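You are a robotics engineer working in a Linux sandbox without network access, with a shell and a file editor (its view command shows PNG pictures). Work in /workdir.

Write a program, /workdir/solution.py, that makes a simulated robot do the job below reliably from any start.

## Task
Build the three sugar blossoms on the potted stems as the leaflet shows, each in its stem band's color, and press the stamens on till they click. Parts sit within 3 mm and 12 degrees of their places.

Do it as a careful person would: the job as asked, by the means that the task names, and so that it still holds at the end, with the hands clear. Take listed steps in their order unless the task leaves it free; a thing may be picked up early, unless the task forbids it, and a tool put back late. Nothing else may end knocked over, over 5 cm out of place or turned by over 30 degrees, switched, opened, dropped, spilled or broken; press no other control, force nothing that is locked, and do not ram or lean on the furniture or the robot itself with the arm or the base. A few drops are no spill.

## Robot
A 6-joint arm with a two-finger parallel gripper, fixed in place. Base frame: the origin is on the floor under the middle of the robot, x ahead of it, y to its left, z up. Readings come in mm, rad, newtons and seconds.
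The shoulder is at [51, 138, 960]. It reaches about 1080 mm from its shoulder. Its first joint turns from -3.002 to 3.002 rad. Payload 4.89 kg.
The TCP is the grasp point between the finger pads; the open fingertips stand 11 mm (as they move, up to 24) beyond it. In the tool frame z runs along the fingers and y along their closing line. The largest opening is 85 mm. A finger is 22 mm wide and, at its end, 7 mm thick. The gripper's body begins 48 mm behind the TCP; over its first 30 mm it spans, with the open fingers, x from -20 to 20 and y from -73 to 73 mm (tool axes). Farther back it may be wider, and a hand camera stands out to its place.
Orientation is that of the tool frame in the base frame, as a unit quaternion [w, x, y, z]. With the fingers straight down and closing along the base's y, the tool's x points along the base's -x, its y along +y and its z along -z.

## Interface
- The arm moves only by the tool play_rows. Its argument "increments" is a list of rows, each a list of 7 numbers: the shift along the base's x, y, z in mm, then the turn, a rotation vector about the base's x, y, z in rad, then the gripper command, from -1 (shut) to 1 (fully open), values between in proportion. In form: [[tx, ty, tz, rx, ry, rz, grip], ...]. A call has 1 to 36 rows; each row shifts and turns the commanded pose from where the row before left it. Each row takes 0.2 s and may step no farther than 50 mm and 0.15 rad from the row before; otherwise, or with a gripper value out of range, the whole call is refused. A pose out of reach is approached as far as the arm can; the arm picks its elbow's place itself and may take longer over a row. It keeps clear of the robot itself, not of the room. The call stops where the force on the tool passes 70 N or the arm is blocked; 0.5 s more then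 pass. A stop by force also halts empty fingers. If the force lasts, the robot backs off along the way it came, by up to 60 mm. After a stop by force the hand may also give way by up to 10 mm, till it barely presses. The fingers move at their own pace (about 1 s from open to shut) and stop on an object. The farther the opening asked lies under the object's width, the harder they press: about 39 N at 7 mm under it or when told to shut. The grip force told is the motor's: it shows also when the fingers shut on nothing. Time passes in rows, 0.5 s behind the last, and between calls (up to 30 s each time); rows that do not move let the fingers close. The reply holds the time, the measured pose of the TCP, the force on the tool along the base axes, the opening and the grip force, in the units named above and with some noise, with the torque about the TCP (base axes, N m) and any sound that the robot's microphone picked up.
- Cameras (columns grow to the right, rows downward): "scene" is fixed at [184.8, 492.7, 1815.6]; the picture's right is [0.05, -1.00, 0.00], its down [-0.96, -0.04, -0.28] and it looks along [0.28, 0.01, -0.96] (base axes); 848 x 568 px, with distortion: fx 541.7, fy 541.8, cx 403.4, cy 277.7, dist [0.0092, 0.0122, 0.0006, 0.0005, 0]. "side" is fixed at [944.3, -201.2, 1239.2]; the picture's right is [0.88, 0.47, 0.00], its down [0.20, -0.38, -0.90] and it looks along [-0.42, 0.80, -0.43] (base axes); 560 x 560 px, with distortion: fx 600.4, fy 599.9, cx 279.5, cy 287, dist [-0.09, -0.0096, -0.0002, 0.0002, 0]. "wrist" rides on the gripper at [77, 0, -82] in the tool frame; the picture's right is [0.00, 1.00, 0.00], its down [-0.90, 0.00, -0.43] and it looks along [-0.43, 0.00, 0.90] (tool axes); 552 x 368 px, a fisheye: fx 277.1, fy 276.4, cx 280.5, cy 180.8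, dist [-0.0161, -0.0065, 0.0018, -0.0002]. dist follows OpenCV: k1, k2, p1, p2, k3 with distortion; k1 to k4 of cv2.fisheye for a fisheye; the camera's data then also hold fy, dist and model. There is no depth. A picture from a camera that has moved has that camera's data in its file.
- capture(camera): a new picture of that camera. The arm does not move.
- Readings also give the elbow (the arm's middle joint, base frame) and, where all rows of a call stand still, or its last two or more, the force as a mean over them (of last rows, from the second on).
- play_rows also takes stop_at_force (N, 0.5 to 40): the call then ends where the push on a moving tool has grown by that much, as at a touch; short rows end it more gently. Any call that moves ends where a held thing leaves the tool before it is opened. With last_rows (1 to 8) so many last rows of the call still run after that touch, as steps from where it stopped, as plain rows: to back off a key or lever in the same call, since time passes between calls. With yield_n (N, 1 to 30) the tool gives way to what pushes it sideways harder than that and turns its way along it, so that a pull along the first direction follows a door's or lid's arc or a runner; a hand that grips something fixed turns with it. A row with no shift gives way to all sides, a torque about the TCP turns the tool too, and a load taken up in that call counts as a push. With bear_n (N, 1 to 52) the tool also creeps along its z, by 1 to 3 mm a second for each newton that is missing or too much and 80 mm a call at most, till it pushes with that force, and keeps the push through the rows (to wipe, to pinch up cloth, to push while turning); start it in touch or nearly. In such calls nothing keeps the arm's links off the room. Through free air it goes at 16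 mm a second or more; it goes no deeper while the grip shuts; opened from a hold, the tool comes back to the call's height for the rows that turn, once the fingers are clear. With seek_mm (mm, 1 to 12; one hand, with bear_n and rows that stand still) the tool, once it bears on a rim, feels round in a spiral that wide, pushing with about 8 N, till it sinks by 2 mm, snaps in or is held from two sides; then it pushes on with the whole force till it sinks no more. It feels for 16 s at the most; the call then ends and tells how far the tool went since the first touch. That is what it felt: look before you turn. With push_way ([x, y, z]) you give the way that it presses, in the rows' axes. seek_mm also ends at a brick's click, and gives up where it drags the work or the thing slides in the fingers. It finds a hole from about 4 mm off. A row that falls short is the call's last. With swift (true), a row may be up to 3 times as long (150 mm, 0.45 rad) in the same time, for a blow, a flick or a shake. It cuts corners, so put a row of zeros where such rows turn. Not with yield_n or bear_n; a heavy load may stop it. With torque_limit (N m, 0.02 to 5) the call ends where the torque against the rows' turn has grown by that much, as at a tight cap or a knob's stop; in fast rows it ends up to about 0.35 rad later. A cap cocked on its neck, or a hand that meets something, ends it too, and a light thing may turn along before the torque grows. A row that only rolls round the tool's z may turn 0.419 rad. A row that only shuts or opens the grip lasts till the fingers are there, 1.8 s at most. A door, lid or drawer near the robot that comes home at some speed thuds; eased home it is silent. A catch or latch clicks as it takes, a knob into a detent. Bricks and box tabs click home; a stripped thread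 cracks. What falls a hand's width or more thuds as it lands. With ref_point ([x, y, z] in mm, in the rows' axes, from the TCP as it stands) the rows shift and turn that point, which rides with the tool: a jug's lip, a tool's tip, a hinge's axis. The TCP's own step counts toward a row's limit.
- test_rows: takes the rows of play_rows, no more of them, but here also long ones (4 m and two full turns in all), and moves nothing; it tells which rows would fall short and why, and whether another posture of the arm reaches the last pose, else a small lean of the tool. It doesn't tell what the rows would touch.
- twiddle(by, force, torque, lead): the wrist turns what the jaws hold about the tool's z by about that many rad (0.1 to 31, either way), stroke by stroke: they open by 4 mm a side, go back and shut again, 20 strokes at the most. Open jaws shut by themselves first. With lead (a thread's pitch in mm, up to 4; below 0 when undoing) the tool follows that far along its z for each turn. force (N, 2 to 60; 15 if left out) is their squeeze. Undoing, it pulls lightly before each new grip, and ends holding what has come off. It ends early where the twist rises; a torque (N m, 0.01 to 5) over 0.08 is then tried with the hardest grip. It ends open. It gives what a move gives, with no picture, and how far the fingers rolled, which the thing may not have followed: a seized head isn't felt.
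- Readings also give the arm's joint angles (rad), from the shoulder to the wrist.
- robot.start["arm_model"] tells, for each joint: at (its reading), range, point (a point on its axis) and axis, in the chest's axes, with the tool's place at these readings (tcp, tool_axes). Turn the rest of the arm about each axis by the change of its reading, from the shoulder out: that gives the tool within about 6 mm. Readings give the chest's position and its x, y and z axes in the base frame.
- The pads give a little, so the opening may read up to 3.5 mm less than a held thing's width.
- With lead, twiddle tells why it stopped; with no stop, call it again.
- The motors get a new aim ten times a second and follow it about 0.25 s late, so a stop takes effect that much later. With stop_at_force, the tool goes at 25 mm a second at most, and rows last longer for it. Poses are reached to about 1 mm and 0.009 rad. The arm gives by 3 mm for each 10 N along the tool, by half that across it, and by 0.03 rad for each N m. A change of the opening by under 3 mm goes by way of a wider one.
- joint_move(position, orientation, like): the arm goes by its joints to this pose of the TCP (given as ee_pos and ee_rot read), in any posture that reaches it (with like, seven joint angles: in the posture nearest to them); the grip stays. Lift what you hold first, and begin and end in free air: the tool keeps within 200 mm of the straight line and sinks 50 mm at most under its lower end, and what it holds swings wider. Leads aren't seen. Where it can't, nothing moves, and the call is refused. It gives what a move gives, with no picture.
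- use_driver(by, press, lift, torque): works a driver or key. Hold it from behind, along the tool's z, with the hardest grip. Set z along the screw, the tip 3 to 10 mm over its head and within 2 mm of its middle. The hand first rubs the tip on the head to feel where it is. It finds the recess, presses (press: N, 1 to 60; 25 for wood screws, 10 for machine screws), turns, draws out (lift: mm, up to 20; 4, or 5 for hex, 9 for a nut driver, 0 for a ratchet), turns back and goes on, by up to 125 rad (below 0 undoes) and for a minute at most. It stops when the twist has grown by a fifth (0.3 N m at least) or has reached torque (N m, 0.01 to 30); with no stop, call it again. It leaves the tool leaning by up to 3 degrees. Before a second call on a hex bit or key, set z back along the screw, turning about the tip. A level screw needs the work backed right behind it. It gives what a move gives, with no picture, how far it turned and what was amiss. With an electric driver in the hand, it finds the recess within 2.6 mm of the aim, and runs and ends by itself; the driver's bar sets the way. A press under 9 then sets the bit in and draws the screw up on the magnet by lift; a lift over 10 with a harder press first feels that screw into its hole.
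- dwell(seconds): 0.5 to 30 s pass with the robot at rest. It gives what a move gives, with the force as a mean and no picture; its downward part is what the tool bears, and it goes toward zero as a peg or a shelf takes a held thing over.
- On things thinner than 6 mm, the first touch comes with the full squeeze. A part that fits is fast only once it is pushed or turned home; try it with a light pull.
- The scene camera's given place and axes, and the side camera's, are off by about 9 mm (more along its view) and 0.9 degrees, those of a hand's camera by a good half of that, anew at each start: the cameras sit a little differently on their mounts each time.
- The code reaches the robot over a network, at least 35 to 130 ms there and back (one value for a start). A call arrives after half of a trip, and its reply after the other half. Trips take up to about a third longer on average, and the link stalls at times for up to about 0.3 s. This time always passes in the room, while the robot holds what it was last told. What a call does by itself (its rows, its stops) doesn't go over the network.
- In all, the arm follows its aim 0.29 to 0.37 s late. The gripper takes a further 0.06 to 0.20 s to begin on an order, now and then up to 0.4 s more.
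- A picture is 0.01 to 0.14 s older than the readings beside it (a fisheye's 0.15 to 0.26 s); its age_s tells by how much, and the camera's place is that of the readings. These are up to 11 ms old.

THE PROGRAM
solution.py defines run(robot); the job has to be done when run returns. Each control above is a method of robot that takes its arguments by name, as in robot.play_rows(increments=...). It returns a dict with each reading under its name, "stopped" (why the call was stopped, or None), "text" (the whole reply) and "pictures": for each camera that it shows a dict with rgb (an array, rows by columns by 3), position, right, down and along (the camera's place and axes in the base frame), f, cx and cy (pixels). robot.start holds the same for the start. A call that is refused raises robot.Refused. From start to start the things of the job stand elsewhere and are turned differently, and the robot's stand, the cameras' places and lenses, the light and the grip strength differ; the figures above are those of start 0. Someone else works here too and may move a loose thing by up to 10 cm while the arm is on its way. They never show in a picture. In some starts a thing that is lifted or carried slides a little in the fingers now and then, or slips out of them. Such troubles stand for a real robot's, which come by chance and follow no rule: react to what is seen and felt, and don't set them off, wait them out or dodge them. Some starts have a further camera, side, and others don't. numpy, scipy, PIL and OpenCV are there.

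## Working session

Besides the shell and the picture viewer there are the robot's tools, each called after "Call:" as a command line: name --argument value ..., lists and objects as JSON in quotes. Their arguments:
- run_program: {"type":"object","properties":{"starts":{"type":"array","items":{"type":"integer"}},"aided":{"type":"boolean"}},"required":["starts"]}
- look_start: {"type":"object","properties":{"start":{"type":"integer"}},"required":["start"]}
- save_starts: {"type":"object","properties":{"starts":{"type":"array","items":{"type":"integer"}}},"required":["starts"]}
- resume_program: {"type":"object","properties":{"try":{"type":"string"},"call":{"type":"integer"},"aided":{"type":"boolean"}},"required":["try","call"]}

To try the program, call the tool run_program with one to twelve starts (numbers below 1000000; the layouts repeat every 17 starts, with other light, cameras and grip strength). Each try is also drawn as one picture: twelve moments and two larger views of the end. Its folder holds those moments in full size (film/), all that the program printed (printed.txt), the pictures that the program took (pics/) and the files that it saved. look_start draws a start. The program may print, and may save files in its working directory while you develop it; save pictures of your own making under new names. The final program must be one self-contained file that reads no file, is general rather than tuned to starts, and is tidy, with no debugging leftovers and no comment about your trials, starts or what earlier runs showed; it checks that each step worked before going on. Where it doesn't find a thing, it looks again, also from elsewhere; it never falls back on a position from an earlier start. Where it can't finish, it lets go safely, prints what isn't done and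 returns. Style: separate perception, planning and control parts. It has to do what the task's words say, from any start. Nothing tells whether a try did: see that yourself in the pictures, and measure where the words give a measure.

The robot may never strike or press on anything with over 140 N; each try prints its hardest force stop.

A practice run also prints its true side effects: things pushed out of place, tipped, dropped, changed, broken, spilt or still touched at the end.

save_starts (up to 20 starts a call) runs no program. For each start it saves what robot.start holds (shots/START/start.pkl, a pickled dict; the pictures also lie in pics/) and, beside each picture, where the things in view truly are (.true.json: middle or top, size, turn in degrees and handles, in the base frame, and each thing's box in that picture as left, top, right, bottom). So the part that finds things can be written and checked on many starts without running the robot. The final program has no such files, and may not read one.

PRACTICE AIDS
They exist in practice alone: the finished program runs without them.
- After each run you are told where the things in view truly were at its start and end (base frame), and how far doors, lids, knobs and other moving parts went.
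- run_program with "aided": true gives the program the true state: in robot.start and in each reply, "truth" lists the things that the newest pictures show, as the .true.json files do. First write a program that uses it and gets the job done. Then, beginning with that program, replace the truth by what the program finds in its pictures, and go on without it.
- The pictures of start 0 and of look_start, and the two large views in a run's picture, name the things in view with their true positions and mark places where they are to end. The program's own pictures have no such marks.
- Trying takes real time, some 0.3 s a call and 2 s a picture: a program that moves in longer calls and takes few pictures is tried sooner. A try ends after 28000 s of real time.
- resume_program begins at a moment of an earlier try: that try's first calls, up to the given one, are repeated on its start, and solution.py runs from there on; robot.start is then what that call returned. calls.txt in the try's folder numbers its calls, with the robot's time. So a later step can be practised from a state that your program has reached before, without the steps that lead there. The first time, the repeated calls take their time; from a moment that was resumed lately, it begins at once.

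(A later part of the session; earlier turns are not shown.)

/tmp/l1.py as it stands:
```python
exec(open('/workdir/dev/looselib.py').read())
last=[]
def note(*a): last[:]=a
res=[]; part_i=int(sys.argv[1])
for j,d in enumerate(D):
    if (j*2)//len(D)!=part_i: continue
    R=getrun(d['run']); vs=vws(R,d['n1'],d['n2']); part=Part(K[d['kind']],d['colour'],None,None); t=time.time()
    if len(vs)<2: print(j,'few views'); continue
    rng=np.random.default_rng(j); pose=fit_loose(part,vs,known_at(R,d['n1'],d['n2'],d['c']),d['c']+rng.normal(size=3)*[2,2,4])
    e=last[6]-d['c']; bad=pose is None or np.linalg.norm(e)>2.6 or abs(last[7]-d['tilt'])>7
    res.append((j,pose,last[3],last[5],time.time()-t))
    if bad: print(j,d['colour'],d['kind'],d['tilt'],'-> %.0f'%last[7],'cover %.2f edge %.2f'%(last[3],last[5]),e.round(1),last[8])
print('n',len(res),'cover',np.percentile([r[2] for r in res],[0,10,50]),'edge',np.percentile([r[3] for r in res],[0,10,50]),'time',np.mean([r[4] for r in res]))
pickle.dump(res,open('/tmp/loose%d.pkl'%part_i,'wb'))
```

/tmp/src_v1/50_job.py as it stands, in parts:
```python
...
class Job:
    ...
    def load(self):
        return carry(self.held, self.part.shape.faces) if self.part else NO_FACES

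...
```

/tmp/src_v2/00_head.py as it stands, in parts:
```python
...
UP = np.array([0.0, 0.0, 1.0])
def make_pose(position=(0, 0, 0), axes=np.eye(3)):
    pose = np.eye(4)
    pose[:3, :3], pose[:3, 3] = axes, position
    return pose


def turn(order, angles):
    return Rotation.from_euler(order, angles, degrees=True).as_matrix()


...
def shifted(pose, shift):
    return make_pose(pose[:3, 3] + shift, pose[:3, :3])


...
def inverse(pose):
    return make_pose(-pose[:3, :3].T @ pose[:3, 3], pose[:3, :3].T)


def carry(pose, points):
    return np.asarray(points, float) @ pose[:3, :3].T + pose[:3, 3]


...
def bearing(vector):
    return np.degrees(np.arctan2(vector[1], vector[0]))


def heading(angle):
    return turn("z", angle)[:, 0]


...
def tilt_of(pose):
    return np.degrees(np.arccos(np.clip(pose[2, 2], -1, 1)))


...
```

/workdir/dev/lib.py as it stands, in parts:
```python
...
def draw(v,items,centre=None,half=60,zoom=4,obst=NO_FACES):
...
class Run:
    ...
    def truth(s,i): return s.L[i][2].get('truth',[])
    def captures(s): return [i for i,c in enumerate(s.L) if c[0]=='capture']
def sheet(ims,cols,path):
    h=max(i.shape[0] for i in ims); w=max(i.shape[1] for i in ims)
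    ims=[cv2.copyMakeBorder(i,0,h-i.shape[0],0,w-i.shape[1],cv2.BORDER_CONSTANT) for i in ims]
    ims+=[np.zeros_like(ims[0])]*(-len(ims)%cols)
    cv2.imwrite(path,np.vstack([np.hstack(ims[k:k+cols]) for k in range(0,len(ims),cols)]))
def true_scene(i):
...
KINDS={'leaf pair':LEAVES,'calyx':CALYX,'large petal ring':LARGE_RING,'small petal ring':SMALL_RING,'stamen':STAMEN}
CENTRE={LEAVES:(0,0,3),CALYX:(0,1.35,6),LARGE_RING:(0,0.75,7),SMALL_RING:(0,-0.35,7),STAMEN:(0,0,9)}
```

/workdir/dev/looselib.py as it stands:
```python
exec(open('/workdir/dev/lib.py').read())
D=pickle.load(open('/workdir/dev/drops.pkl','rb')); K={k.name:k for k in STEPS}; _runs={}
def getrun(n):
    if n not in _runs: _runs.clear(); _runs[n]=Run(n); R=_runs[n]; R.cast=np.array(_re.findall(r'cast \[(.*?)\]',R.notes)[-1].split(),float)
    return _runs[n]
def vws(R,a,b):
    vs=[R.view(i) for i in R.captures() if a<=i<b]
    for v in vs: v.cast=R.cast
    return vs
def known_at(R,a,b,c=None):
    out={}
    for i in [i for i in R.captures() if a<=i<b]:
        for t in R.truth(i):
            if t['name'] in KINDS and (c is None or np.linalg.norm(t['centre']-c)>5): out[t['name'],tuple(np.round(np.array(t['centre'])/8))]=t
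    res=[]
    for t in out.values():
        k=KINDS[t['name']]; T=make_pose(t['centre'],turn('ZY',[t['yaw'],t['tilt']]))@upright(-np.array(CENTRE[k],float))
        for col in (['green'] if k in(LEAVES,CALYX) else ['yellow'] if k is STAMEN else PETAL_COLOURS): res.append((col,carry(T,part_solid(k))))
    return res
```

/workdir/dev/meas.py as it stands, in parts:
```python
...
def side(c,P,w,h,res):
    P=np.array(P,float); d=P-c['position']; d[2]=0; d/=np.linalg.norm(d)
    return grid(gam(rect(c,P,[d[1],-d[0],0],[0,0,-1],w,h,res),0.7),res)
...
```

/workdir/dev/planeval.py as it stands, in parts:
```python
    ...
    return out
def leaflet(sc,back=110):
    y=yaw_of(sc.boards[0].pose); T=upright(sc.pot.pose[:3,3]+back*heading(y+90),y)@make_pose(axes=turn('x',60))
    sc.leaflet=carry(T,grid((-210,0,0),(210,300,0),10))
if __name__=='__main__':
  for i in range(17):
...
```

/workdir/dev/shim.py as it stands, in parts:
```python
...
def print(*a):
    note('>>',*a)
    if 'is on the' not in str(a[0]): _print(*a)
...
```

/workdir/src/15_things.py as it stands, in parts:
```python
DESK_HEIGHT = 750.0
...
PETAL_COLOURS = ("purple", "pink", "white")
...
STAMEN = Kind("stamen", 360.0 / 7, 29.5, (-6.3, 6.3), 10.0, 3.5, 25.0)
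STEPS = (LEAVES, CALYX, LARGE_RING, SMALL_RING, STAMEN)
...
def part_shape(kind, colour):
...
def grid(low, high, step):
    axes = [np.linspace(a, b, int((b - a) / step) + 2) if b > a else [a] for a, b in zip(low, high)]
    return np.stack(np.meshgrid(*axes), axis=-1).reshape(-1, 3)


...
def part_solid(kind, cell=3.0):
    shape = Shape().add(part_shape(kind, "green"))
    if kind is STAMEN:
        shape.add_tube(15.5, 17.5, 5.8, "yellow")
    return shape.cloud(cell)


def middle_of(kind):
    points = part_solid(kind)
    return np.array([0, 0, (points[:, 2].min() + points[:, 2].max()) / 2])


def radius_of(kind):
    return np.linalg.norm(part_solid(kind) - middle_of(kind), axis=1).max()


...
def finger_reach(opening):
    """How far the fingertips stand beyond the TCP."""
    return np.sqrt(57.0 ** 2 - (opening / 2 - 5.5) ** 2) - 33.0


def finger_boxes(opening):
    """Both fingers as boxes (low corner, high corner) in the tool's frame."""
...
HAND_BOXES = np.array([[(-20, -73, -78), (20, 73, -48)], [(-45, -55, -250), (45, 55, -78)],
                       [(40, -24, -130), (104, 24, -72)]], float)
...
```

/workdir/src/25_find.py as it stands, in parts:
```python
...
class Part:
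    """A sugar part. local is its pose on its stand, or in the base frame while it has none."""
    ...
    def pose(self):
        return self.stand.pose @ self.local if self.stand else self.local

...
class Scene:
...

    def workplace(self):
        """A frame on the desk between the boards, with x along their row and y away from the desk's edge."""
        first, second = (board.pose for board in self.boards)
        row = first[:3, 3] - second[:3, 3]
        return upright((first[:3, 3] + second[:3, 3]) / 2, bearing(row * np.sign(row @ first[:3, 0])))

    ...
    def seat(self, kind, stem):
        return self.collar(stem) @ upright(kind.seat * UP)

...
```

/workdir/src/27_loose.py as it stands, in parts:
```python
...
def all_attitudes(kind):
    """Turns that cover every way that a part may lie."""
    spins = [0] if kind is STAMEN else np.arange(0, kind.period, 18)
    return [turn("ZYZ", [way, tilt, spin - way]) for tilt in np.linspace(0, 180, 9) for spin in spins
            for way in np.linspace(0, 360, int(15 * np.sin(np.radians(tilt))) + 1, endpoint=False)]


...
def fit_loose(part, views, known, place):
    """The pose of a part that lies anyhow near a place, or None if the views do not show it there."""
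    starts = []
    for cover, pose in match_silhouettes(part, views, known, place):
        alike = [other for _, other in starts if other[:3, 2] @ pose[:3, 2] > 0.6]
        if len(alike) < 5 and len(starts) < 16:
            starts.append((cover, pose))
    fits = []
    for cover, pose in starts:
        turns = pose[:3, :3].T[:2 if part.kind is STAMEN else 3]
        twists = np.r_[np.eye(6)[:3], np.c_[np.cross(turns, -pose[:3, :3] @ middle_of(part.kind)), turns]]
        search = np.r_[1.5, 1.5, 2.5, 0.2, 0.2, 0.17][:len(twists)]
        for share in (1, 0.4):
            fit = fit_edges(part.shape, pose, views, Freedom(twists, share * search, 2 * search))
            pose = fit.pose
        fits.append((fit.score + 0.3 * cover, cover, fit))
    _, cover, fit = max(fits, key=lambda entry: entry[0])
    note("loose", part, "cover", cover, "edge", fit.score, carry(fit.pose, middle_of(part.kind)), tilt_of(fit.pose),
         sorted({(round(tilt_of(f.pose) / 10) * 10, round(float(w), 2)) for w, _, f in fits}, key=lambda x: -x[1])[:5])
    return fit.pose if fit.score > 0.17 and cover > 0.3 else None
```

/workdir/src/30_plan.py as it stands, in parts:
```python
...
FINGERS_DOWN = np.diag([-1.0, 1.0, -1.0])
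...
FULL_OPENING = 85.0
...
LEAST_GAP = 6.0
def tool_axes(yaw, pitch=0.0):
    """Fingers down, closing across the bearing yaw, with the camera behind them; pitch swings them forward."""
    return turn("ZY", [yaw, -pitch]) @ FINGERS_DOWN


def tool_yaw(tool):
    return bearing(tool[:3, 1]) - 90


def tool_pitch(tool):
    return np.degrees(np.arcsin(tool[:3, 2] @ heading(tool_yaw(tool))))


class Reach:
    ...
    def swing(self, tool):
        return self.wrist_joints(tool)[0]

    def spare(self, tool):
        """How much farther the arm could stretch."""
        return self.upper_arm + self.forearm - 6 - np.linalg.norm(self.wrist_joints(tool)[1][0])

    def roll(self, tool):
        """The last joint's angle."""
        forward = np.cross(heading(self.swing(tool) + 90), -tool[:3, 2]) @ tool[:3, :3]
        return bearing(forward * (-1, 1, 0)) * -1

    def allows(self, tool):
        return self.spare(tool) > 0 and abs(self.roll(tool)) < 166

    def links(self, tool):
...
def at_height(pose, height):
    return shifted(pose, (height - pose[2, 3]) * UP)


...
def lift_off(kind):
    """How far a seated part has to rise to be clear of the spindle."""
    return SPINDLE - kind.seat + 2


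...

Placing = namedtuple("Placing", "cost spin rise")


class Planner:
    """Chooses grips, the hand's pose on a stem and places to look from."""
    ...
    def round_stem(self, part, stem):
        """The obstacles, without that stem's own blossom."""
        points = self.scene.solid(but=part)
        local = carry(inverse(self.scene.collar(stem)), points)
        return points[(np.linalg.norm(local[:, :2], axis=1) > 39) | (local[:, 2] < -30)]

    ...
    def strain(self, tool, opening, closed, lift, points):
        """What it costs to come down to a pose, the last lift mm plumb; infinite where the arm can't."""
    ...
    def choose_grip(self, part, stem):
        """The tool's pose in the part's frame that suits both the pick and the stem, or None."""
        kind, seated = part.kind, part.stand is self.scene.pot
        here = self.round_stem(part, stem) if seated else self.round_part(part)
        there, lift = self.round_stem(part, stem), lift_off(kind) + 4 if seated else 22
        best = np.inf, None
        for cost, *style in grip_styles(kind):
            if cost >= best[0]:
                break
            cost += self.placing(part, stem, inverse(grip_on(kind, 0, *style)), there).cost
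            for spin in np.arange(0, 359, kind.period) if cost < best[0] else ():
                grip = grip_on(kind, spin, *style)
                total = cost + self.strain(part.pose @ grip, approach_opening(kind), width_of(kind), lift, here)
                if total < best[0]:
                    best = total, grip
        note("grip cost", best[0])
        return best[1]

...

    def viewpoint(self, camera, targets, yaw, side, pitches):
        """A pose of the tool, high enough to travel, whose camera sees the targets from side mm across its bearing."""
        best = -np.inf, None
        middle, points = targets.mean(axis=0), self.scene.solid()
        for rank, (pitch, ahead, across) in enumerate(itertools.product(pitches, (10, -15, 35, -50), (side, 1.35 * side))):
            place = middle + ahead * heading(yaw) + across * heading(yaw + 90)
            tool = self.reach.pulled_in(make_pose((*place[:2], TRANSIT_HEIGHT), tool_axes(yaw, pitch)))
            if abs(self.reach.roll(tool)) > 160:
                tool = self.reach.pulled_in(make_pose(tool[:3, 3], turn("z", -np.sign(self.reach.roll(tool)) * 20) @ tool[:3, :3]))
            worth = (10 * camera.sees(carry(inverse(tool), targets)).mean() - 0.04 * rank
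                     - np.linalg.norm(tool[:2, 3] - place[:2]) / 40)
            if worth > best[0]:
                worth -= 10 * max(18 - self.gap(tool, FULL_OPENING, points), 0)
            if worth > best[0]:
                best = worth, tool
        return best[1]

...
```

```bash
cd /workdir; python - <<'E'
p='src/30_plan.py'; s=open(p).read()
s=s.replace('''        forward = np.cross(heading(self.swing(tool) + 90), -tool[:3, 2]) @ tool[:3, :3]
        return bearing(forward * (-1, 1, 0)) * -1
''','''        return bearing(np.cross(heading(self.swing(tool) + 90), tool[:3, 2]) @ tool[:3, :3])
''')
s=s.replace('''        return self.spare(tool) > 0 and abs(self.roll(tool)) < 166
''','''        sideways = abs(tool[:3, 2] @ heading(self.swing(tool) + 90))
        return self.spare(tool) > 0 and abs(self.roll(tool)) < 166 and sideways < 0.88
''')
s=s.replace('''Placing = namedtuple("Placing", "cost spin rise")
''','''def pinches(part):
    """Ways to nip a part that lies anyhow, with the line between the pads level. The fingertips may touch down."""
    body = carry(part.pose, part_solid(part.kind, round(radius_of(part.kind) / 12, 1)))
    middle, floor = carry(part.pose, middle_of(part.kind)), body[:, 2].min()
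    places = grid((-12, 0, -8), (12, 0, 14), 2.5)
    for yaw, pitch in itertools.product(tool_yaw(part.pose @ make_pose(axes=FINGERS_DOWN)) + np.arange(0, 360, 12), range(-60, 37, 12)):
        axes, slope = tool_axes(yaw, pitch), np.radians(pitch)
        x, y, z = ((body - middle) @ axes).T
        tips = places[middle[2] + places @ axes[2] - 11 * abs(np.sin(slope)) > floor - 2.5]
        inside = np.minimum(11 - np.abs(x - tips[:, :1]), tips[:, 2:] - z)
        (low, high), (far_low, far_high) = ([way * np.where(inside > margin, way * y, -99).max(axis=1) for way in (-1, 1)]
                                            for margin in (2, -2))
        for index in np.flatnonzero((low < -2) & (high > 2) & (far_high - high + low - far_low < 1.5)):
            width = high[index] - low[index]
            left, right = (np.c_[x, z][(inside[index] > 2) & (np.abs(y - side[index]) < 0.8)] for side in (low, high))
            skew = cdist(left, right).min() / width + np.linalg.norm(left.mean(axis=0) - right.mean(axis=0)) / width / 2
            if width < FULL_OPENING - 8 and skew < 0.45:
                place = tips[index] + (0, (low[index] + high[index]) / 2, -finger_reach(width))
                yield Pinch(2 * skew + abs(axes[:, 1] @ part.pose[:3, 2]), make_pose(middle + axes @ place, axes), width)


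def box_corners(boxes):
    return np.concatenate([list(itertools.product(*box.T)) for box in boxes])


LAY_PITCHES = np.arange(-78, 37, 6)
LAY_UPS = np.array([tool_axes(0, pitch)[2] for pitch in LAY_PITCHES]).T


def layings(kind, held, width):
    """For each of LAY_PITCHES: how badly a held part would land on the desk, and the TCP's height for that."""
    part, fingers, hand = (-np.min(points @ LAY_UPS, axis=0) for points in (
        carry(held, part_solid(kind)), box_corners(finger_boxes(width)), box_corners(HAND_BOXES)))
    heights = np.maximum.reduce([part + 0.5, fingers + 1.5, hand + LEAST_GAP + 1])
    tilts = np.degrees(np.arccos(np.clip(held[:3, 2] @ LAY_UPS, -1, 1)))
    return 2 * tilts / kind.righting + (heights - part) / 12 + (LAY_PITCHES / 100) ** 2, DESK_HEIGHT + heights


Pinch = namedtuple("Pinch", "cost tool width")
Placing = namedtuple("Placing", "cost spin rise")
''')
s=s.replace('''    def viewpoint(self''','''    def round_workplace(self, place, but):
        """The obstacles for a hand that leans far over: also the desk, and whatever may stand behind the boards."""
        frame = self.scene.workplace()
        desk = grid((-700, -500, 0), (700, 500, 0), 25)
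        unknown = (desk[:, 1] > 140) | ((np.abs(desk[:, 0]) > 480) & (desk[:, 1] > -140))
        unknown &= np.linalg.norm(carry(frame, desk)[:, :2] - place[:2], axis=1) > 130
        return np.r_[self.scene.solid(but), carry(frame, np.r_[desk, desk[unknown] + 50 * UP, desk[unknown] + 100 * UP])]

    def choose_pinch(self, part):
        """The pinch by which a part can best be set upright, and the opening to come down with; or None."""
        points, body = self.round_workplace(part.pose[:3, 3], part), carry(part.pose, part_solid(part.kind))
        options = [pinch._replace(cost=pinch.cost + layings(part.kind, inverse(pinch.tool) @ part.pose, pinch.width)[0].min())
                   for pinch in pinches(part)]
        best = np.inf, None
        for pinch in sorted(options, key=lambda pinch: pinch.cost):
            if pinch.cost >= best[0]:
                break
            x, y, z = carry(inverse(pinch.tool), (body + np.linspace(0, -30, 7)[:, None, None] * UP).reshape(-1, 3)).T
            passed = (np.abs(x) < 13) & (z < finger_reach(pinch.width) + 2)
            opening = min(2 * np.abs(y[passed]).max() + 9, FULL_OPENING)
            total = pinch.cost + 0.1 * self.strain(shifted(pinch.tool, 3.5 * UP), opening, pinch.width, 22, points)
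            if total < best[0]:
                best = total, (pinch, opening)
        note("pinch cost", best[0], len(options))
        return best[1]

    def choose_laying(self, part, held, width):
        """The tool's pose for standing a held part on the bare desk between the boards, or None."""
        frame, solid = self.scene.workplace(), self.scene.solid(but=part)
        spots = carry(frame, grid((-120, -50, 0), (120, 40, 0), 30))
        room = cdist(spots[:, :2], solid[:, :2]).min(axis=1)
        points = self.round_workplace(frame[:3, 3], part)
        best = np.inf, None
        for cost, height, pitch in sorted(zip(*layings(part.kind, held, width), LAY_PITCHES)):
            for index, yaw in itertools.product(np.argsort(-room)[:6], range(0, 360, 15)):
                crowding = max(75 - room[index], 0) / 40
                if cost + crowding < best[0]:
                    axes = tool_axes(yaw, pitch)
                    tool = at_height(make_pose(spots[index] - axes @ carry(held, middle_of(part.kind)), axes), height)
                    total = cost + crowding + 0.05 * self.strain(tool, width + 12, width, 22, points)
                    if total < best[0]:
                        best = total, tool
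        note("laying cost", best[0])
        return best[1]

    def viewpoint(self''')
open(p,'w').write(s)
E
cat > /tmp/g1.py <<'E'
exec(open('/workdir/dev/looselib.py').read())
exec(open('/workdir/dev/planeval.py').read().split('def leaflet')[1].join(['def leaflet','']).split('if __name__')[0])
F={r[0]:r for i in (0,1) for r in pickle.load(open('/tmp/loose%d.pkl'%i,'rb'))}
last={}
def note(*a): last[a[0]]=a[1:]
def scene_for(d):
    R=getrun(d['run']); sc,Re=true_scene(int(d['run'].split('start')[1])); leaflet(sc)
    T=[t for i in R.captures() if d['n0']<=i<d['n2'] for t in R.truth(i) if t['name'] in KINDS]
    keep=[]
    for p in sc.parts:   # parts still on their pins or on the pot
        if any(KINDS[t['name']] is p.kind and np.linalg.norm(t['centre']-carry(p.pose,CENTRE[p.kind]))<6 for t in T): keep.append(p)
        elif STEPS.index(p.kind)>STEPS.index(K[d['kind']]): keep.append(p)
    for k in STEPS[:STEPS.index(K[d['kind']])]:
        for st in range(3): keep.append(Part(k,'green',sc.pot,inverse(sc.pot.pose)@sc.seat(k,st)))
    sc.parts=keep; return sc,Re
if __name__=='__main__':
  for j,d in enumerate(D):
    if j%2!=int(sys.argv[1]) or F[j][1] is None or d['c'][2]>900: continue
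    sc,Re=scene_for(d); part=Part(K[d['kind']],d['colour'],None,F[j][1]); sc.parts.append(part); P=Planner(sc,Re); t=time.time()
    g=P.choose_grip(part,j%3); o='%d %s tilt %.0f z%.0f '%(j,d['kind'],tilt_of(part.pose),d['c'][2]-750)
    if g is not None: print(o,'grip c%.1f pitch %.0f rel %.0f %.1fs'%(last['grip cost'][0],tool_pitch(part.pose@g),180-tilt_of(g),time.time()-t)); continue
    t1=time.time(); r=P.choose_pinch(part)
    if r is None: print(o,'NONE',last['pinch cost']); continue
    pi,op=r; held=inverse(pi.tool)@part.pose; t2=time.time(); lay=P.choose_laying(part,held,pi.width)
    print(o,'PINCH c%.1f n%d pitch %.0f w%.0f o%.0f'%(*last['pinch cost'],tool_pitch(pi.tool),pi.width,op),'NOLAY' if lay is None else 'lay c%.1f pitch %.0f tilt %.0f fall %.0f'%(last['laying cost'][0],tool_pitch(lay),tilt_of(lay@held),carry(lay@held,part_solid(part.kind))[:,2].min()-750),'%.0f %.0f %.0fs'%(t1-t,t2-t1,time.time()-t2))
E
(OMP_NUM_THREADS=1 python /tmp/g1.py 0 > /tmp/g0.txt 2>&1 &) ; OMP_NUM_THREADS=1 python /tmp/g1.py 1 > /tmp/g1.txt 2>&1; sleep 20; cat /tmp/g0.txt /tmp/g1.txt | sort -k2,2 -k1,1n
```

```text
2 calyx tilt 1 z6  grip c2.9 pitch 1 rel 0 1.5s
3 calyx tilt 0 z15  grip c2.8 pitch -0 rel 0 1.2s
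14 calyx tilt 180 z15  PINCH c6.9 n3209 pitch 36 w13 o23 lay c7.0 pitch -66 tilt 78 fall 2 2 1 0s
15 calyx tilt 59 z9  PINCH c0.8 n3319 pitch 36 w27 o36 lay c0.4 pitch -24 tilt 3 fall 1 3 2 2s
26 calyx tilt 179 z15  PINCH c6.7 n3199 pitch 36 w12 o23 lay c7.0 pitch -66 tilt 77 fall 0 2 1 0s
27 calyx tilt 179 z15  PINCH c6.9 n3204 pitch 36 w13 o23 lay c7.1 pitch -66 tilt 78 fall 0 2 1 0s
38 calyx tilt 170 z17  PINCH c6.8 n2649 pitch 36 w13 o23 lay c6.9 pitch -60 tilt 74 fall 5 3 1 1s
49 calyx tilt 39 z8  PINCH c2.0 n4024 pitch 36 w26 o35 lay c1.8 pitch 0 tilt 12 fall 0 2 4 1s
50 calyx tilt 1 z15  grip c2.5 pitch 0 rel 0 1.2s
60 calyx tilt 0 z15  grip c2.8 pitch 0 rel 0 1.0s
61 calyx tilt 52 z8  PINCH c0.7 n4001 pitch 24 w27 o36 lay c0.3 pitch -30 tilt 2 fall 0 2 1 2s
4 large ring tilt 173 z15  PINCH c3.2 n1242 pitch 24 w55 o65 lay c2.8 pitch -54 tilt 109 fall 0 2 2 1s
5 large ring tilt 180 z7  NONE (inf, 6)
16 large ring tilt 0 z7  grip c13.2 pitch 24 rel 24 2.1s
17 large ring tilt 20 z17  grip c7.9 pitch -18 rel 0 2.6s
39 large ring tilt 1 z16  grip c8.1 pitch -12 rel 12 2.2s
0 leaf pair tilt 0 z12  grip c9.9 pitch -0 rel 0 3.7s
12 leaf pair tilt 0 z12  grip c10.5 pitch 0 rel 0 3.4s
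13 leaf pair tilt 2 z12  PINCH c0.3 n608 pitch 0 w75 o82 lay c0.2 pitch 0 tilt 2 fall 1 5 2 3s
24 leaf pair tilt 0 z12  grip c10.3 pitch 0 rel 0 3.2s
25 leaf pair tilt 0 z12  grip c10.8 pitch 0 rel 0 3.5s
35 leaf pair tilt 1 z12  PINCH c0.3 n606 pitch -12 w21 o30 lay c0.1 pitch -12 tilt 1 fall 0 6 1 1s
36 leaf pair tilt 1 z12  grip c11.3 pitch 1 rel 0 3.2s
47 leaf pair tilt 0 z12  grip c9.7 pitch -0 rel 0 2.4s
48 leaf pair tilt 1 z12  PINCH c0.3 n609 pitch 12 w11 o20 lay c0.3 pitch 12 tilt 1 fall 0 2 1 0s
58 leaf pair tilt 1 z12  PINCH c0.3 n605 pitch 0 w75 o82 lay c0.2 pitch 0 tilt 1 fall 1 6 1 3s
59 leaf pair tilt 14 z7  PINCH c0.5 n726 pitch 0 w21 o31 lay c0.2 pitch 12 tilt 3 fall 0 5 1 2s
6 small ring tilt 1 z7  grip c1.5 pitch 1 rel 0 0.7s
7 small ring tilt 0 z7  grip c1.4 pitch 0 rel 0 0.5s
8 small ring tilt 13 z17  grip c2.2 pitch -13 rel 0 0.9s
18 small ring tilt 38 z18  grip c11.6 pitch 18 rel 18 1.9s
19 small ring tilt 0 z16  grip c1.7 pitch 0 rel 0 0.6s
20 small ring tilt 1 z7  grip c2.0 pitch 1 rel 0 0.6s
29 small ring tilt 1 z16  grip c1.6 pitch -1 rel 0 0.6s
30 small ring tilt 23 z18  grip c2.4 pitch 23 rel 0 0.8s
31 small ring tilt 1 z16  grip c1.5 pitch -1 rel 0 0.5s
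41 small ring tilt 177 z17  PINCH c2.7 n607 pitch -48 w40 o51 lay c2.3 pitch 36 tilt 95 fall 0 2 1 0s
42 small ring tilt 179 z7  PINCH c2.5 n461 pitch 36 w40 o51 lay c2.5 pitch -54 tilt 91 fall 0 2 0 1s
43 small ring tilt 179 z16  PINCH c2.8 n377 pitch 36 w40 o51 lay c2.4 pitch -60 tilt 84 fall 0 1 0 1s
52 small ring tilt 1 z16  grip c1.5 pitch 1 rel 0 0.3s
53 small ring tilt 1 z7  grip c17.6 pitch 31 rel 30 2.5s
54 small ring tilt 1 z16  grip c2.4 pitch 5 rel 6 0.4s
63 small ring tilt 4 z8  grip c4.2 pitch 7 rel 6 1.0s
64 small ring tilt 38 z18  grip c8.1 pitch -31 rel 6 1.3s
65 small ring tilt 6 z8  grip c4.7 pitch 6 rel 0 1.7s
9 stamen tilt 7 z18  grip c2.5 pitch 2 rel 0 0.7s
10 stamen tilt 67 z15  PINCH c0.3 n5283 pitch -60 w12 o21 lay c0.1 pitch 6 tilt 1 fall 0 1 2 2s
11 stamen tilt 4 z9  grip c3.9 pitch 3 rel 0 0.5s
22 stamen tilt 89 z15  PINCH c3.9 n4745 pitch 0 w11 o21 lay c3.5 pitch -66 tilt 24 fall 13 1 2 0s
23 stamen tilt 7 z18  grip c1.6 pitch 6 rel 0 0.6s
32 stamen tilt 87 z15  PINCH c1.5 n4578 pitch 24 w11 o21 lay c0.9 pitch -60 tilt 5 fall 0 1 1 0s
33 stamen tilt 92 z15  PINCH c1.7 n4096 pitch 36 w11 o20 lay c1.2 pitch -54 tilt 3 fall 7 1 1 1s
34 stamen tilt 83 z15  PINCH c0.7 n4713 pitch 36 w12 o21 lay c0.5 pitch -48 tilt 3 fall 0 1 1 1s
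44 stamen tilt 87 z15  PINCH c1.0 n4372 pitch 36 w11 o20 lay c0.8 pitch -48 tilt 3 fall 2 1 1 1s
45 stamen tilt 6 z18  grip c1.5 pitch 6 rel 0 0.8s
46 stamen tilt 6 z18  grip c1.5 pitch -3 rel 0 0.7s
55 stamen tilt 71 z15  PINCH c0.9 n5194 pitch 12 w11 o21 lay c1.5 pitch -60 tilt 2 fall 0 1 2 1s
56 stamen tilt 88 z15  PINCH c1.5 n4243 pitch 24 w12 o21 lay c1.8 pitch -60 tilt 4 fall 1 1 1 1s
57 stamen tilt 89 z15  PINCH c1.0 n4235 pitch 36 w12 o21 lay c1.4 pitch -54 tilt 3 fall 0 0 1 1s
66 stamen tilt 26 z15  PINCH c0.4 n4990 pitch 12 w10 o21 lay c0.2 pitch -12 tilt 2 fall 0 1 3 2s
67 stamen tilt 10 z18  grip c1.7 pitch 10 rel 0 0.7s
68 stamen tilt 6 z18  grip c11.1 pitch -29 rel 24 0.7s
```

```bash
cd /workdir; cat > /tmp/a.py <<'E'
exec(open('/workdir/dev/looselib.py').read())
F={r[0]:r for i in (0,1) for r in pickle.load(open('/tmp/loose%d.pkl'%i,'rb'))}
ims=[]
for j in (10,22,34,55,66,9):
    d=D[j]; R=getrun(d['run']); vs=vws(R,d['n1'],d['n2'])
    for v in vs[:3]: ims+=[draw(v,[],d['c'],half=26,zoom=5),draw(v,[(part_shape(STAMEN,'yellow'),F[j][1])],d['c'],half=26,zoom=5)]
    ims+=[np.zeros_like(ims[0])]*(-len(ims)%6)
sheet(ims,6,'/tmp/o.png')
E
python /tmp/a.py
```

```text
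(no output)
```

View /tmp/o.png

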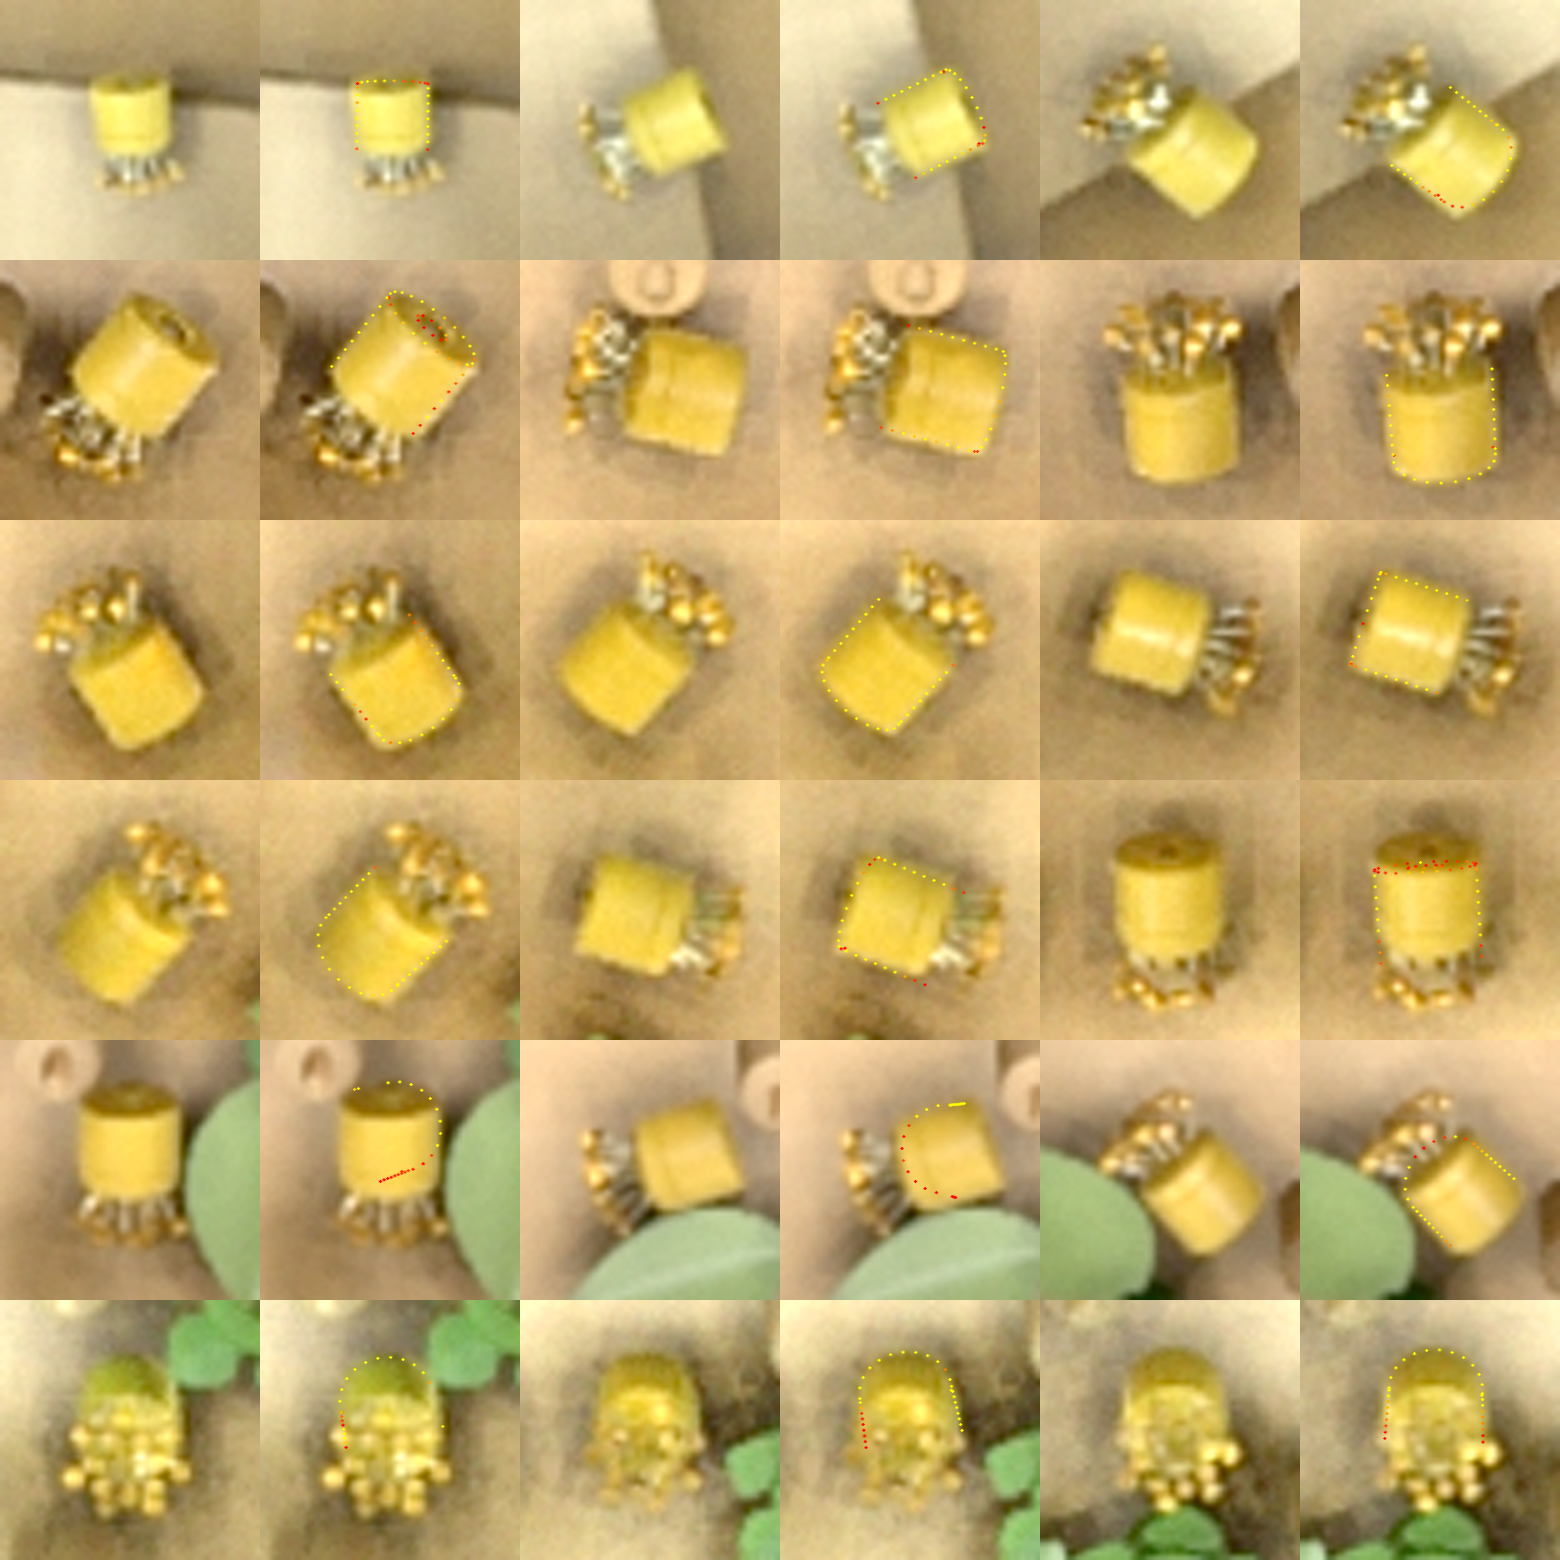

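```bash
cd /workdir; python - <<'E'
p='src/27_loose.py'; s=open(p).read()
s=s.replace('''    """Turns that cover every way that a part may lie."""
    spins = [0] if kind is STAMEN else np.arange(0, kind.period, 18)
    return [turn("ZYZ", [way, tilt, spin - way]) for tilt in np.linspace(0, 180, 9) for spin in spins
''','''    """Turns that cover every way that a part may lie; a stamen rests on its side or on an end."""
    tilts, spins = (3, [0]) if kind is STAMEN else (9, np.arange(0, kind.period, 18))
    return [turn("ZYZ", [way, tilt, spin - way]) for tilt in np.linspace(0, 180, tilts) for spin in spins
''')
s=s.replace('''        turns = pose[:3, :3].T[:2 if part.kind is STAMEN else 3]
''','''        turns = UP[None] if part.kind is STAMEN else pose[:3, :3].T
''')
s=s.replace('''    """The pose of a part that lies anyhow near a place, or None if the views do not show it there."""''','''    """How well the views show a part that lies anyhow near a place, and its pose."""''')
s=s.replace('''    _, cover, fit = max(fits, key=lambda entry: entry[0])''','''    score, cover, fit = max(fits, key=lambda entry: entry[0])''')
s=s.replace('''    return fit.pose if fit.score > 0.17 and cover > 0.3 else None''','''    return score, fit.pose''')
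open(p,'w').write(s)

p='src/25_find.py'; s=open(p).read()
s=s.replace('''    def workplace(self):''','''    def coloured(self):
        """The things whose places are known, as (colour, points)."""
        things = [(part.colour, carry(part.pose, part_solid(part.kind))) for part in self.parts if part.local is not None]
        pot = carry(self.pot.pose, self.pot.solid)
        stems = pot[:, 2] > DESK_HEIGHT + 100
        return things + [("white", pot[~stems])] + [(colour, pot[stems]) for colour in ("green",) + PETAL_COLOURS]

    def workplace(self):''')
open(p,'w').write(s)

p='src/30_plan.py'; s=open(p).read()
a=s.index('    places = grid((-12, 0, -8)'); b=s.index('        inside = np.minimum(11')
s=s[:a]+'''    offsets, heights = np.array(list(itertools.product(np.arange(-12, 13, 2), np.arange(-2.5, middle[2] - floor + 8, 2)))).T
    for yaw, pitch in itertools.product(bearing(part.pose[:3, 2]) + np.arange(0, 360, 12), range(-60, 31, 10)):
        axes = tool_axes(yaw, pitch)
        x, y, z = ((body - middle) @ axes).T
        depths = (floor + heights + 11 * abs(axes[2, 0]) - middle[2] - offsets * axes[2, 0]) / axes[2, 2]
        tips = np.c_[offsets, np.zeros(len(offsets)), depths]
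'''+s[b:]
s=s.replace('''                yield Pinch(2 * skew + abs(axes[:, 1] @ part.pose[:3, 2]), make_pose(middle + axes @ place, axes), width)''','''                cost = 2 * skew + abs(axes[:, 1] @ part.pose[:3, 2]) + 0.15 * max(1.5 - heights[index], 0)
                yield Pinch(cost, make_pose(middle + axes @ place, axes), width)''')
s=s.replace('LAY_PITCHES = np.arange(-78, 37, 6)','LAY_PITCHES = np.arange(-84, 31, 6)')
s=s.replace('''    return 2 * tilts / kind.righting + (heights - part) / 12 + (LAY_PITCHES / 100) ** 2, DESK_HEIGHT + heights''','''    toppling = 2 + 2 * np.tanh((tilts - kind.righting) / 14)
    return toppling + tilts / 50 + (heights - part) / 15 + (LAY_PITCHES / 100) ** 2, DESK_HEIGHT + heights''')
s=s.replace('''        there, lift = self.round_stem(part, stem), lift_off(kind) + 4 if seated else 22
''','''        there, lift = self.round_stem(part, stem), lift_off(kind) + 4 if seated else 22
        pose = part.pose if part.stand else shifted(part.pose, 1.5 * UP)        # fingertips may brush what it lies on
''')
s=s.replace('total = cost + self.strain(part.pose @ grip,','total = cost + self.strain(pose @ grip,')
open(p,'w').write(s)
E
sed -i 's/pose=fit_loose(/sc,pose=fit_loose(/; s/res.append((j,pose,last\[3\],last\[5\],time.time()-t))/res.append((j,pose,last[3],last[5],time.time()-t,sc))/' /tmp/l1.py
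(OMP_NUM_THREADS=1 python /tmp/l1.py 0 > /tmp/g0.txt 2>&1 &) ; OMP_NUM_THREADS=1 python /tmp/l1.py 1 > /tmp/g1.txt 2>&1; sleep 15; cat /tmp/g0.txt /tmp/g1.txt
(OMP_NUM_THREADS=1 python /tmp/g1.py 0 > /tmp/g0.txt 2>&1 &) ; OMP_NUM_THREADS=1 python /tmp/g1.py 1 > /tmp/g1.txt 2>&1; sleep 20; cat /tmp/g0.txt /tmp/g1.txt | sort -k2,2 -k1,1n | grep -v "grip c[0-9]\.[0-9]"
```

```text
28 white large ring 176 -> 130 cover -0.01 edge 0.20 [ 21.  -28.2 -21.5] [(130, 0.19), (120, 0.12), (120, 0.1), (90, 0.1), (60, 0.09)]
n 35 cover [-0.01  0.6   0.79] edge [0.2  0.39 0.48] time 1.7528030327388218
49 green calyx 38 -> 39 cover 0.64 edge 0.36 [-2.4  1.6  0.8] [(40, 0.55), (40, 0.54), (50, 0.41), (40, 0.41), (160, 0.38)]
51 white large ring 30 -> 114 cover -0.00 edge 0.12 [-24.9  15.5 -19.4] [(110, 0.12), (110, 0.1), (70, 0.1), (50, 0.1), (100, 0.09)]
62 white large ring 176 -> 68 cover -0.01 edge 0.08 [20.8 13.2 -1.7] [(70, 0.08), (90, 0.07), (40, 0.07), (90, 0.06), (80, 0.06)]
66 yellow stamen 90 -> 0 cover 0.71 edge 0.35 [-3.9  2.8  4.3] [(0, 0.56), (90, 0.52), (90, 0.49), (90, 0.45), (90, 0.42)]
n 34 cover [-0.01  0.52  0.77] edge [0.08 0.28 0.37] time 1.6169357159558464
14 calyx tilt 180 z15  PINCH c6.2 n5146 pitch 30 w13 o23 lay c6.3 pitch -60 tilt 90 fall 0 2 5 3s
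15 calyx tilt 59 z9  PINCH c0.6 n5346 pitch 30 w26 o38 lay c0.3 pitch -30 tilt 1 fall 1 3 3 2s
26 calyx tilt 179 z15  PINCH c6.1 n5190 pitch -60 w13 o23 lay c5.9 pitch 30 tilt 90 fall 0 3 2 1s
27 calyx tilt 179 z15  PINCH c6.3 n5250 pitch -50 w12 o23 lay c6.1 pitch 30 tilt 101 fall 0 2 3 1s
37 calyx tilt 53 z19  PINCH c0.8 n5777 pitch 10 w19 o28 lay c0.5 pitch -42 tilt 1 fall 0 3 2 1s
38 calyx tilt 170 z17  PINCH c6.3 n4407 pitch 30 w12 o23 lay c6.1 pitch -60 tilt 80 fall 0 3 3 1s
49 calyx tilt 39 z8  PINCH c2.1 n7877 pitch -40 w26 o35 lay c1.4 pitch 0 tilt 8 fall 0 2 7 1s
61 calyx tilt 52 z8  PINCH c1.3 n6659 pitch 30 w27 o36 lay c0.3 pitch -24 tilt 2 fall 0 3 3 2s
4 large ring tilt 173 z15  PINCH c5.9 n2787 pitch 0 w55 o66 lay c6.6 pitch -60 tilt 114 fall 0 2 3 1s
5 large ring tilt 180 z7  NONE (inf, 909)
16 large ring tilt 0 z7  grip c12.6 pitch 24 rel 24 2.6s
28 large ring tilt 130 z18  PINCH c3.1 n7332 pitch 10 w35 o47 lay c2.1 pitch -60 tilt 69 fall 0 2 9 1s
51 large ring tilt 114 z19  NONE (inf, 7692)
62 large ring tilt 68 z18  grip c13.2 pitch -50 rel 18 2.9s
13 leaf pair tilt 2 z12  PINCH c0.3 n1333 pitch 0 w75 o82 lay c0.1 pitch 0 tilt 2 fall 0 6 2 3s
35 leaf pair tilt 1 z12  grip c10.8 pitch 1 rel 0 4.0s
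36 leaf pair tilt 1 z12  grip c10.2 pitch 1 rel 0 4.2s
48 leaf pair tilt 1 z12  PINCH c0.3 n1197 pitch 0 w21 o30 lay c0.4 pitch 0 tilt 1 fall 0 3 2 0s
58 leaf pair tilt 1 z12  grip c10.0 pitch 1 rel 0 3.6s
59 leaf pair tilt 14 z7  PINCH c0.5 n1565 pitch 20 w10 o20 lay c0.2 pitch 30 tilt 4 fall 0 6 2 2s
41 small ring tilt 177 z17  PINCH c3.7 n2405 pitch 30 w11 o21 lay c4.8 pitch -60 tilt 93 fall 0 2 1 1s
42 small ring tilt 179 z7  PINCH c3.8 n2083 pitch 20 w11 o21 lay c5.2 pitch -66 tilt 95 fall 0 2 1 1s
43 small ring tilt 179 z16  PINCH c3.4 n1843 pitch 20 w11 o22 lay c4.9 pitch -66 tilt 94 fall 0 2 1 1s
53 small ring tilt 1 z7  grip c17.8 pitch 30 rel 30 3.3s
10 stamen tilt 90 z15  PINCH c0.4 n6997 pitch -60 w11 o20 lay c0.2 pitch 30 tilt 0 fall 0 1 2 2s
22 stamen tilt 90 z15  PINCH c3.1 n6951 pitch 20 w13 o23 lay c2.4 pitch -66 tilt 13 fall 15 1 2 0s
32 stamen tilt 90 z15  PINCH c1.3 n6997 pitch 20 w11 o20 lay c1.0 pitch -66 tilt 4 fall 0 1 2 0s
33 stamen tilt 90 z15  PINCH c1.5 n7011 pitch 30 w11 o20 lay c1.1 pitch -60 tilt 0 fall 7 1 2 1s
34 stamen tilt 90 z15  PINCH c0.7 n6922 pitch 30 w11 o21 lay c0.7 pitch -60 tilt 0 fall 0 1 2 0s
44 stamen tilt 90 z15  PINCH c1.0 n7123 pitch 30 w11 o20 lay c0.8 pitch -60 tilt 0 fall 3 1 2 1s
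55 stamen tilt 90 z15  PINCH c0.9 n6920 pitch 30 w11 o21 lay c1.5 pitch -60 tilt 0 fall 0 1 2 1s
56 stamen tilt 90 z15  PINCH c1.4 n6968 pitch 20 w12 o21 lay c1.9 pitch -60 tilt 10 fall 0 1 3 1s
57 stamen tilt 90 z15  PINCH c0.8 n6920 pitch 30 w11 o21 lay c1.5 pitch -60 tilt 0 fall 0 0 2 1s
68 stamen tilt 0 z18  PINCH c0.3 n23476 pitch 0 w11 o20 lay c0.1 pitch 0 tilt 0 fall 0 1 30 3s
```

```bash
cd /workdir; cat > /tmp/a.py <<'E'
exec(open('/workdir/dev/looselib.py').read())
ims=[]
for j in (4,5,28,62,41,42,37,53):
    d=D[j]; R=getrun(d['run']); vs=vws(R,d['n1'],d['n2'])
    for v in vs[:2]: ims+=[draw(v,[],d['c'],half=110,zoom=2)]
sheet(ims,4,'/tmp/o.png')
E
python /tmp/a.py
```

```text
(no output)
```

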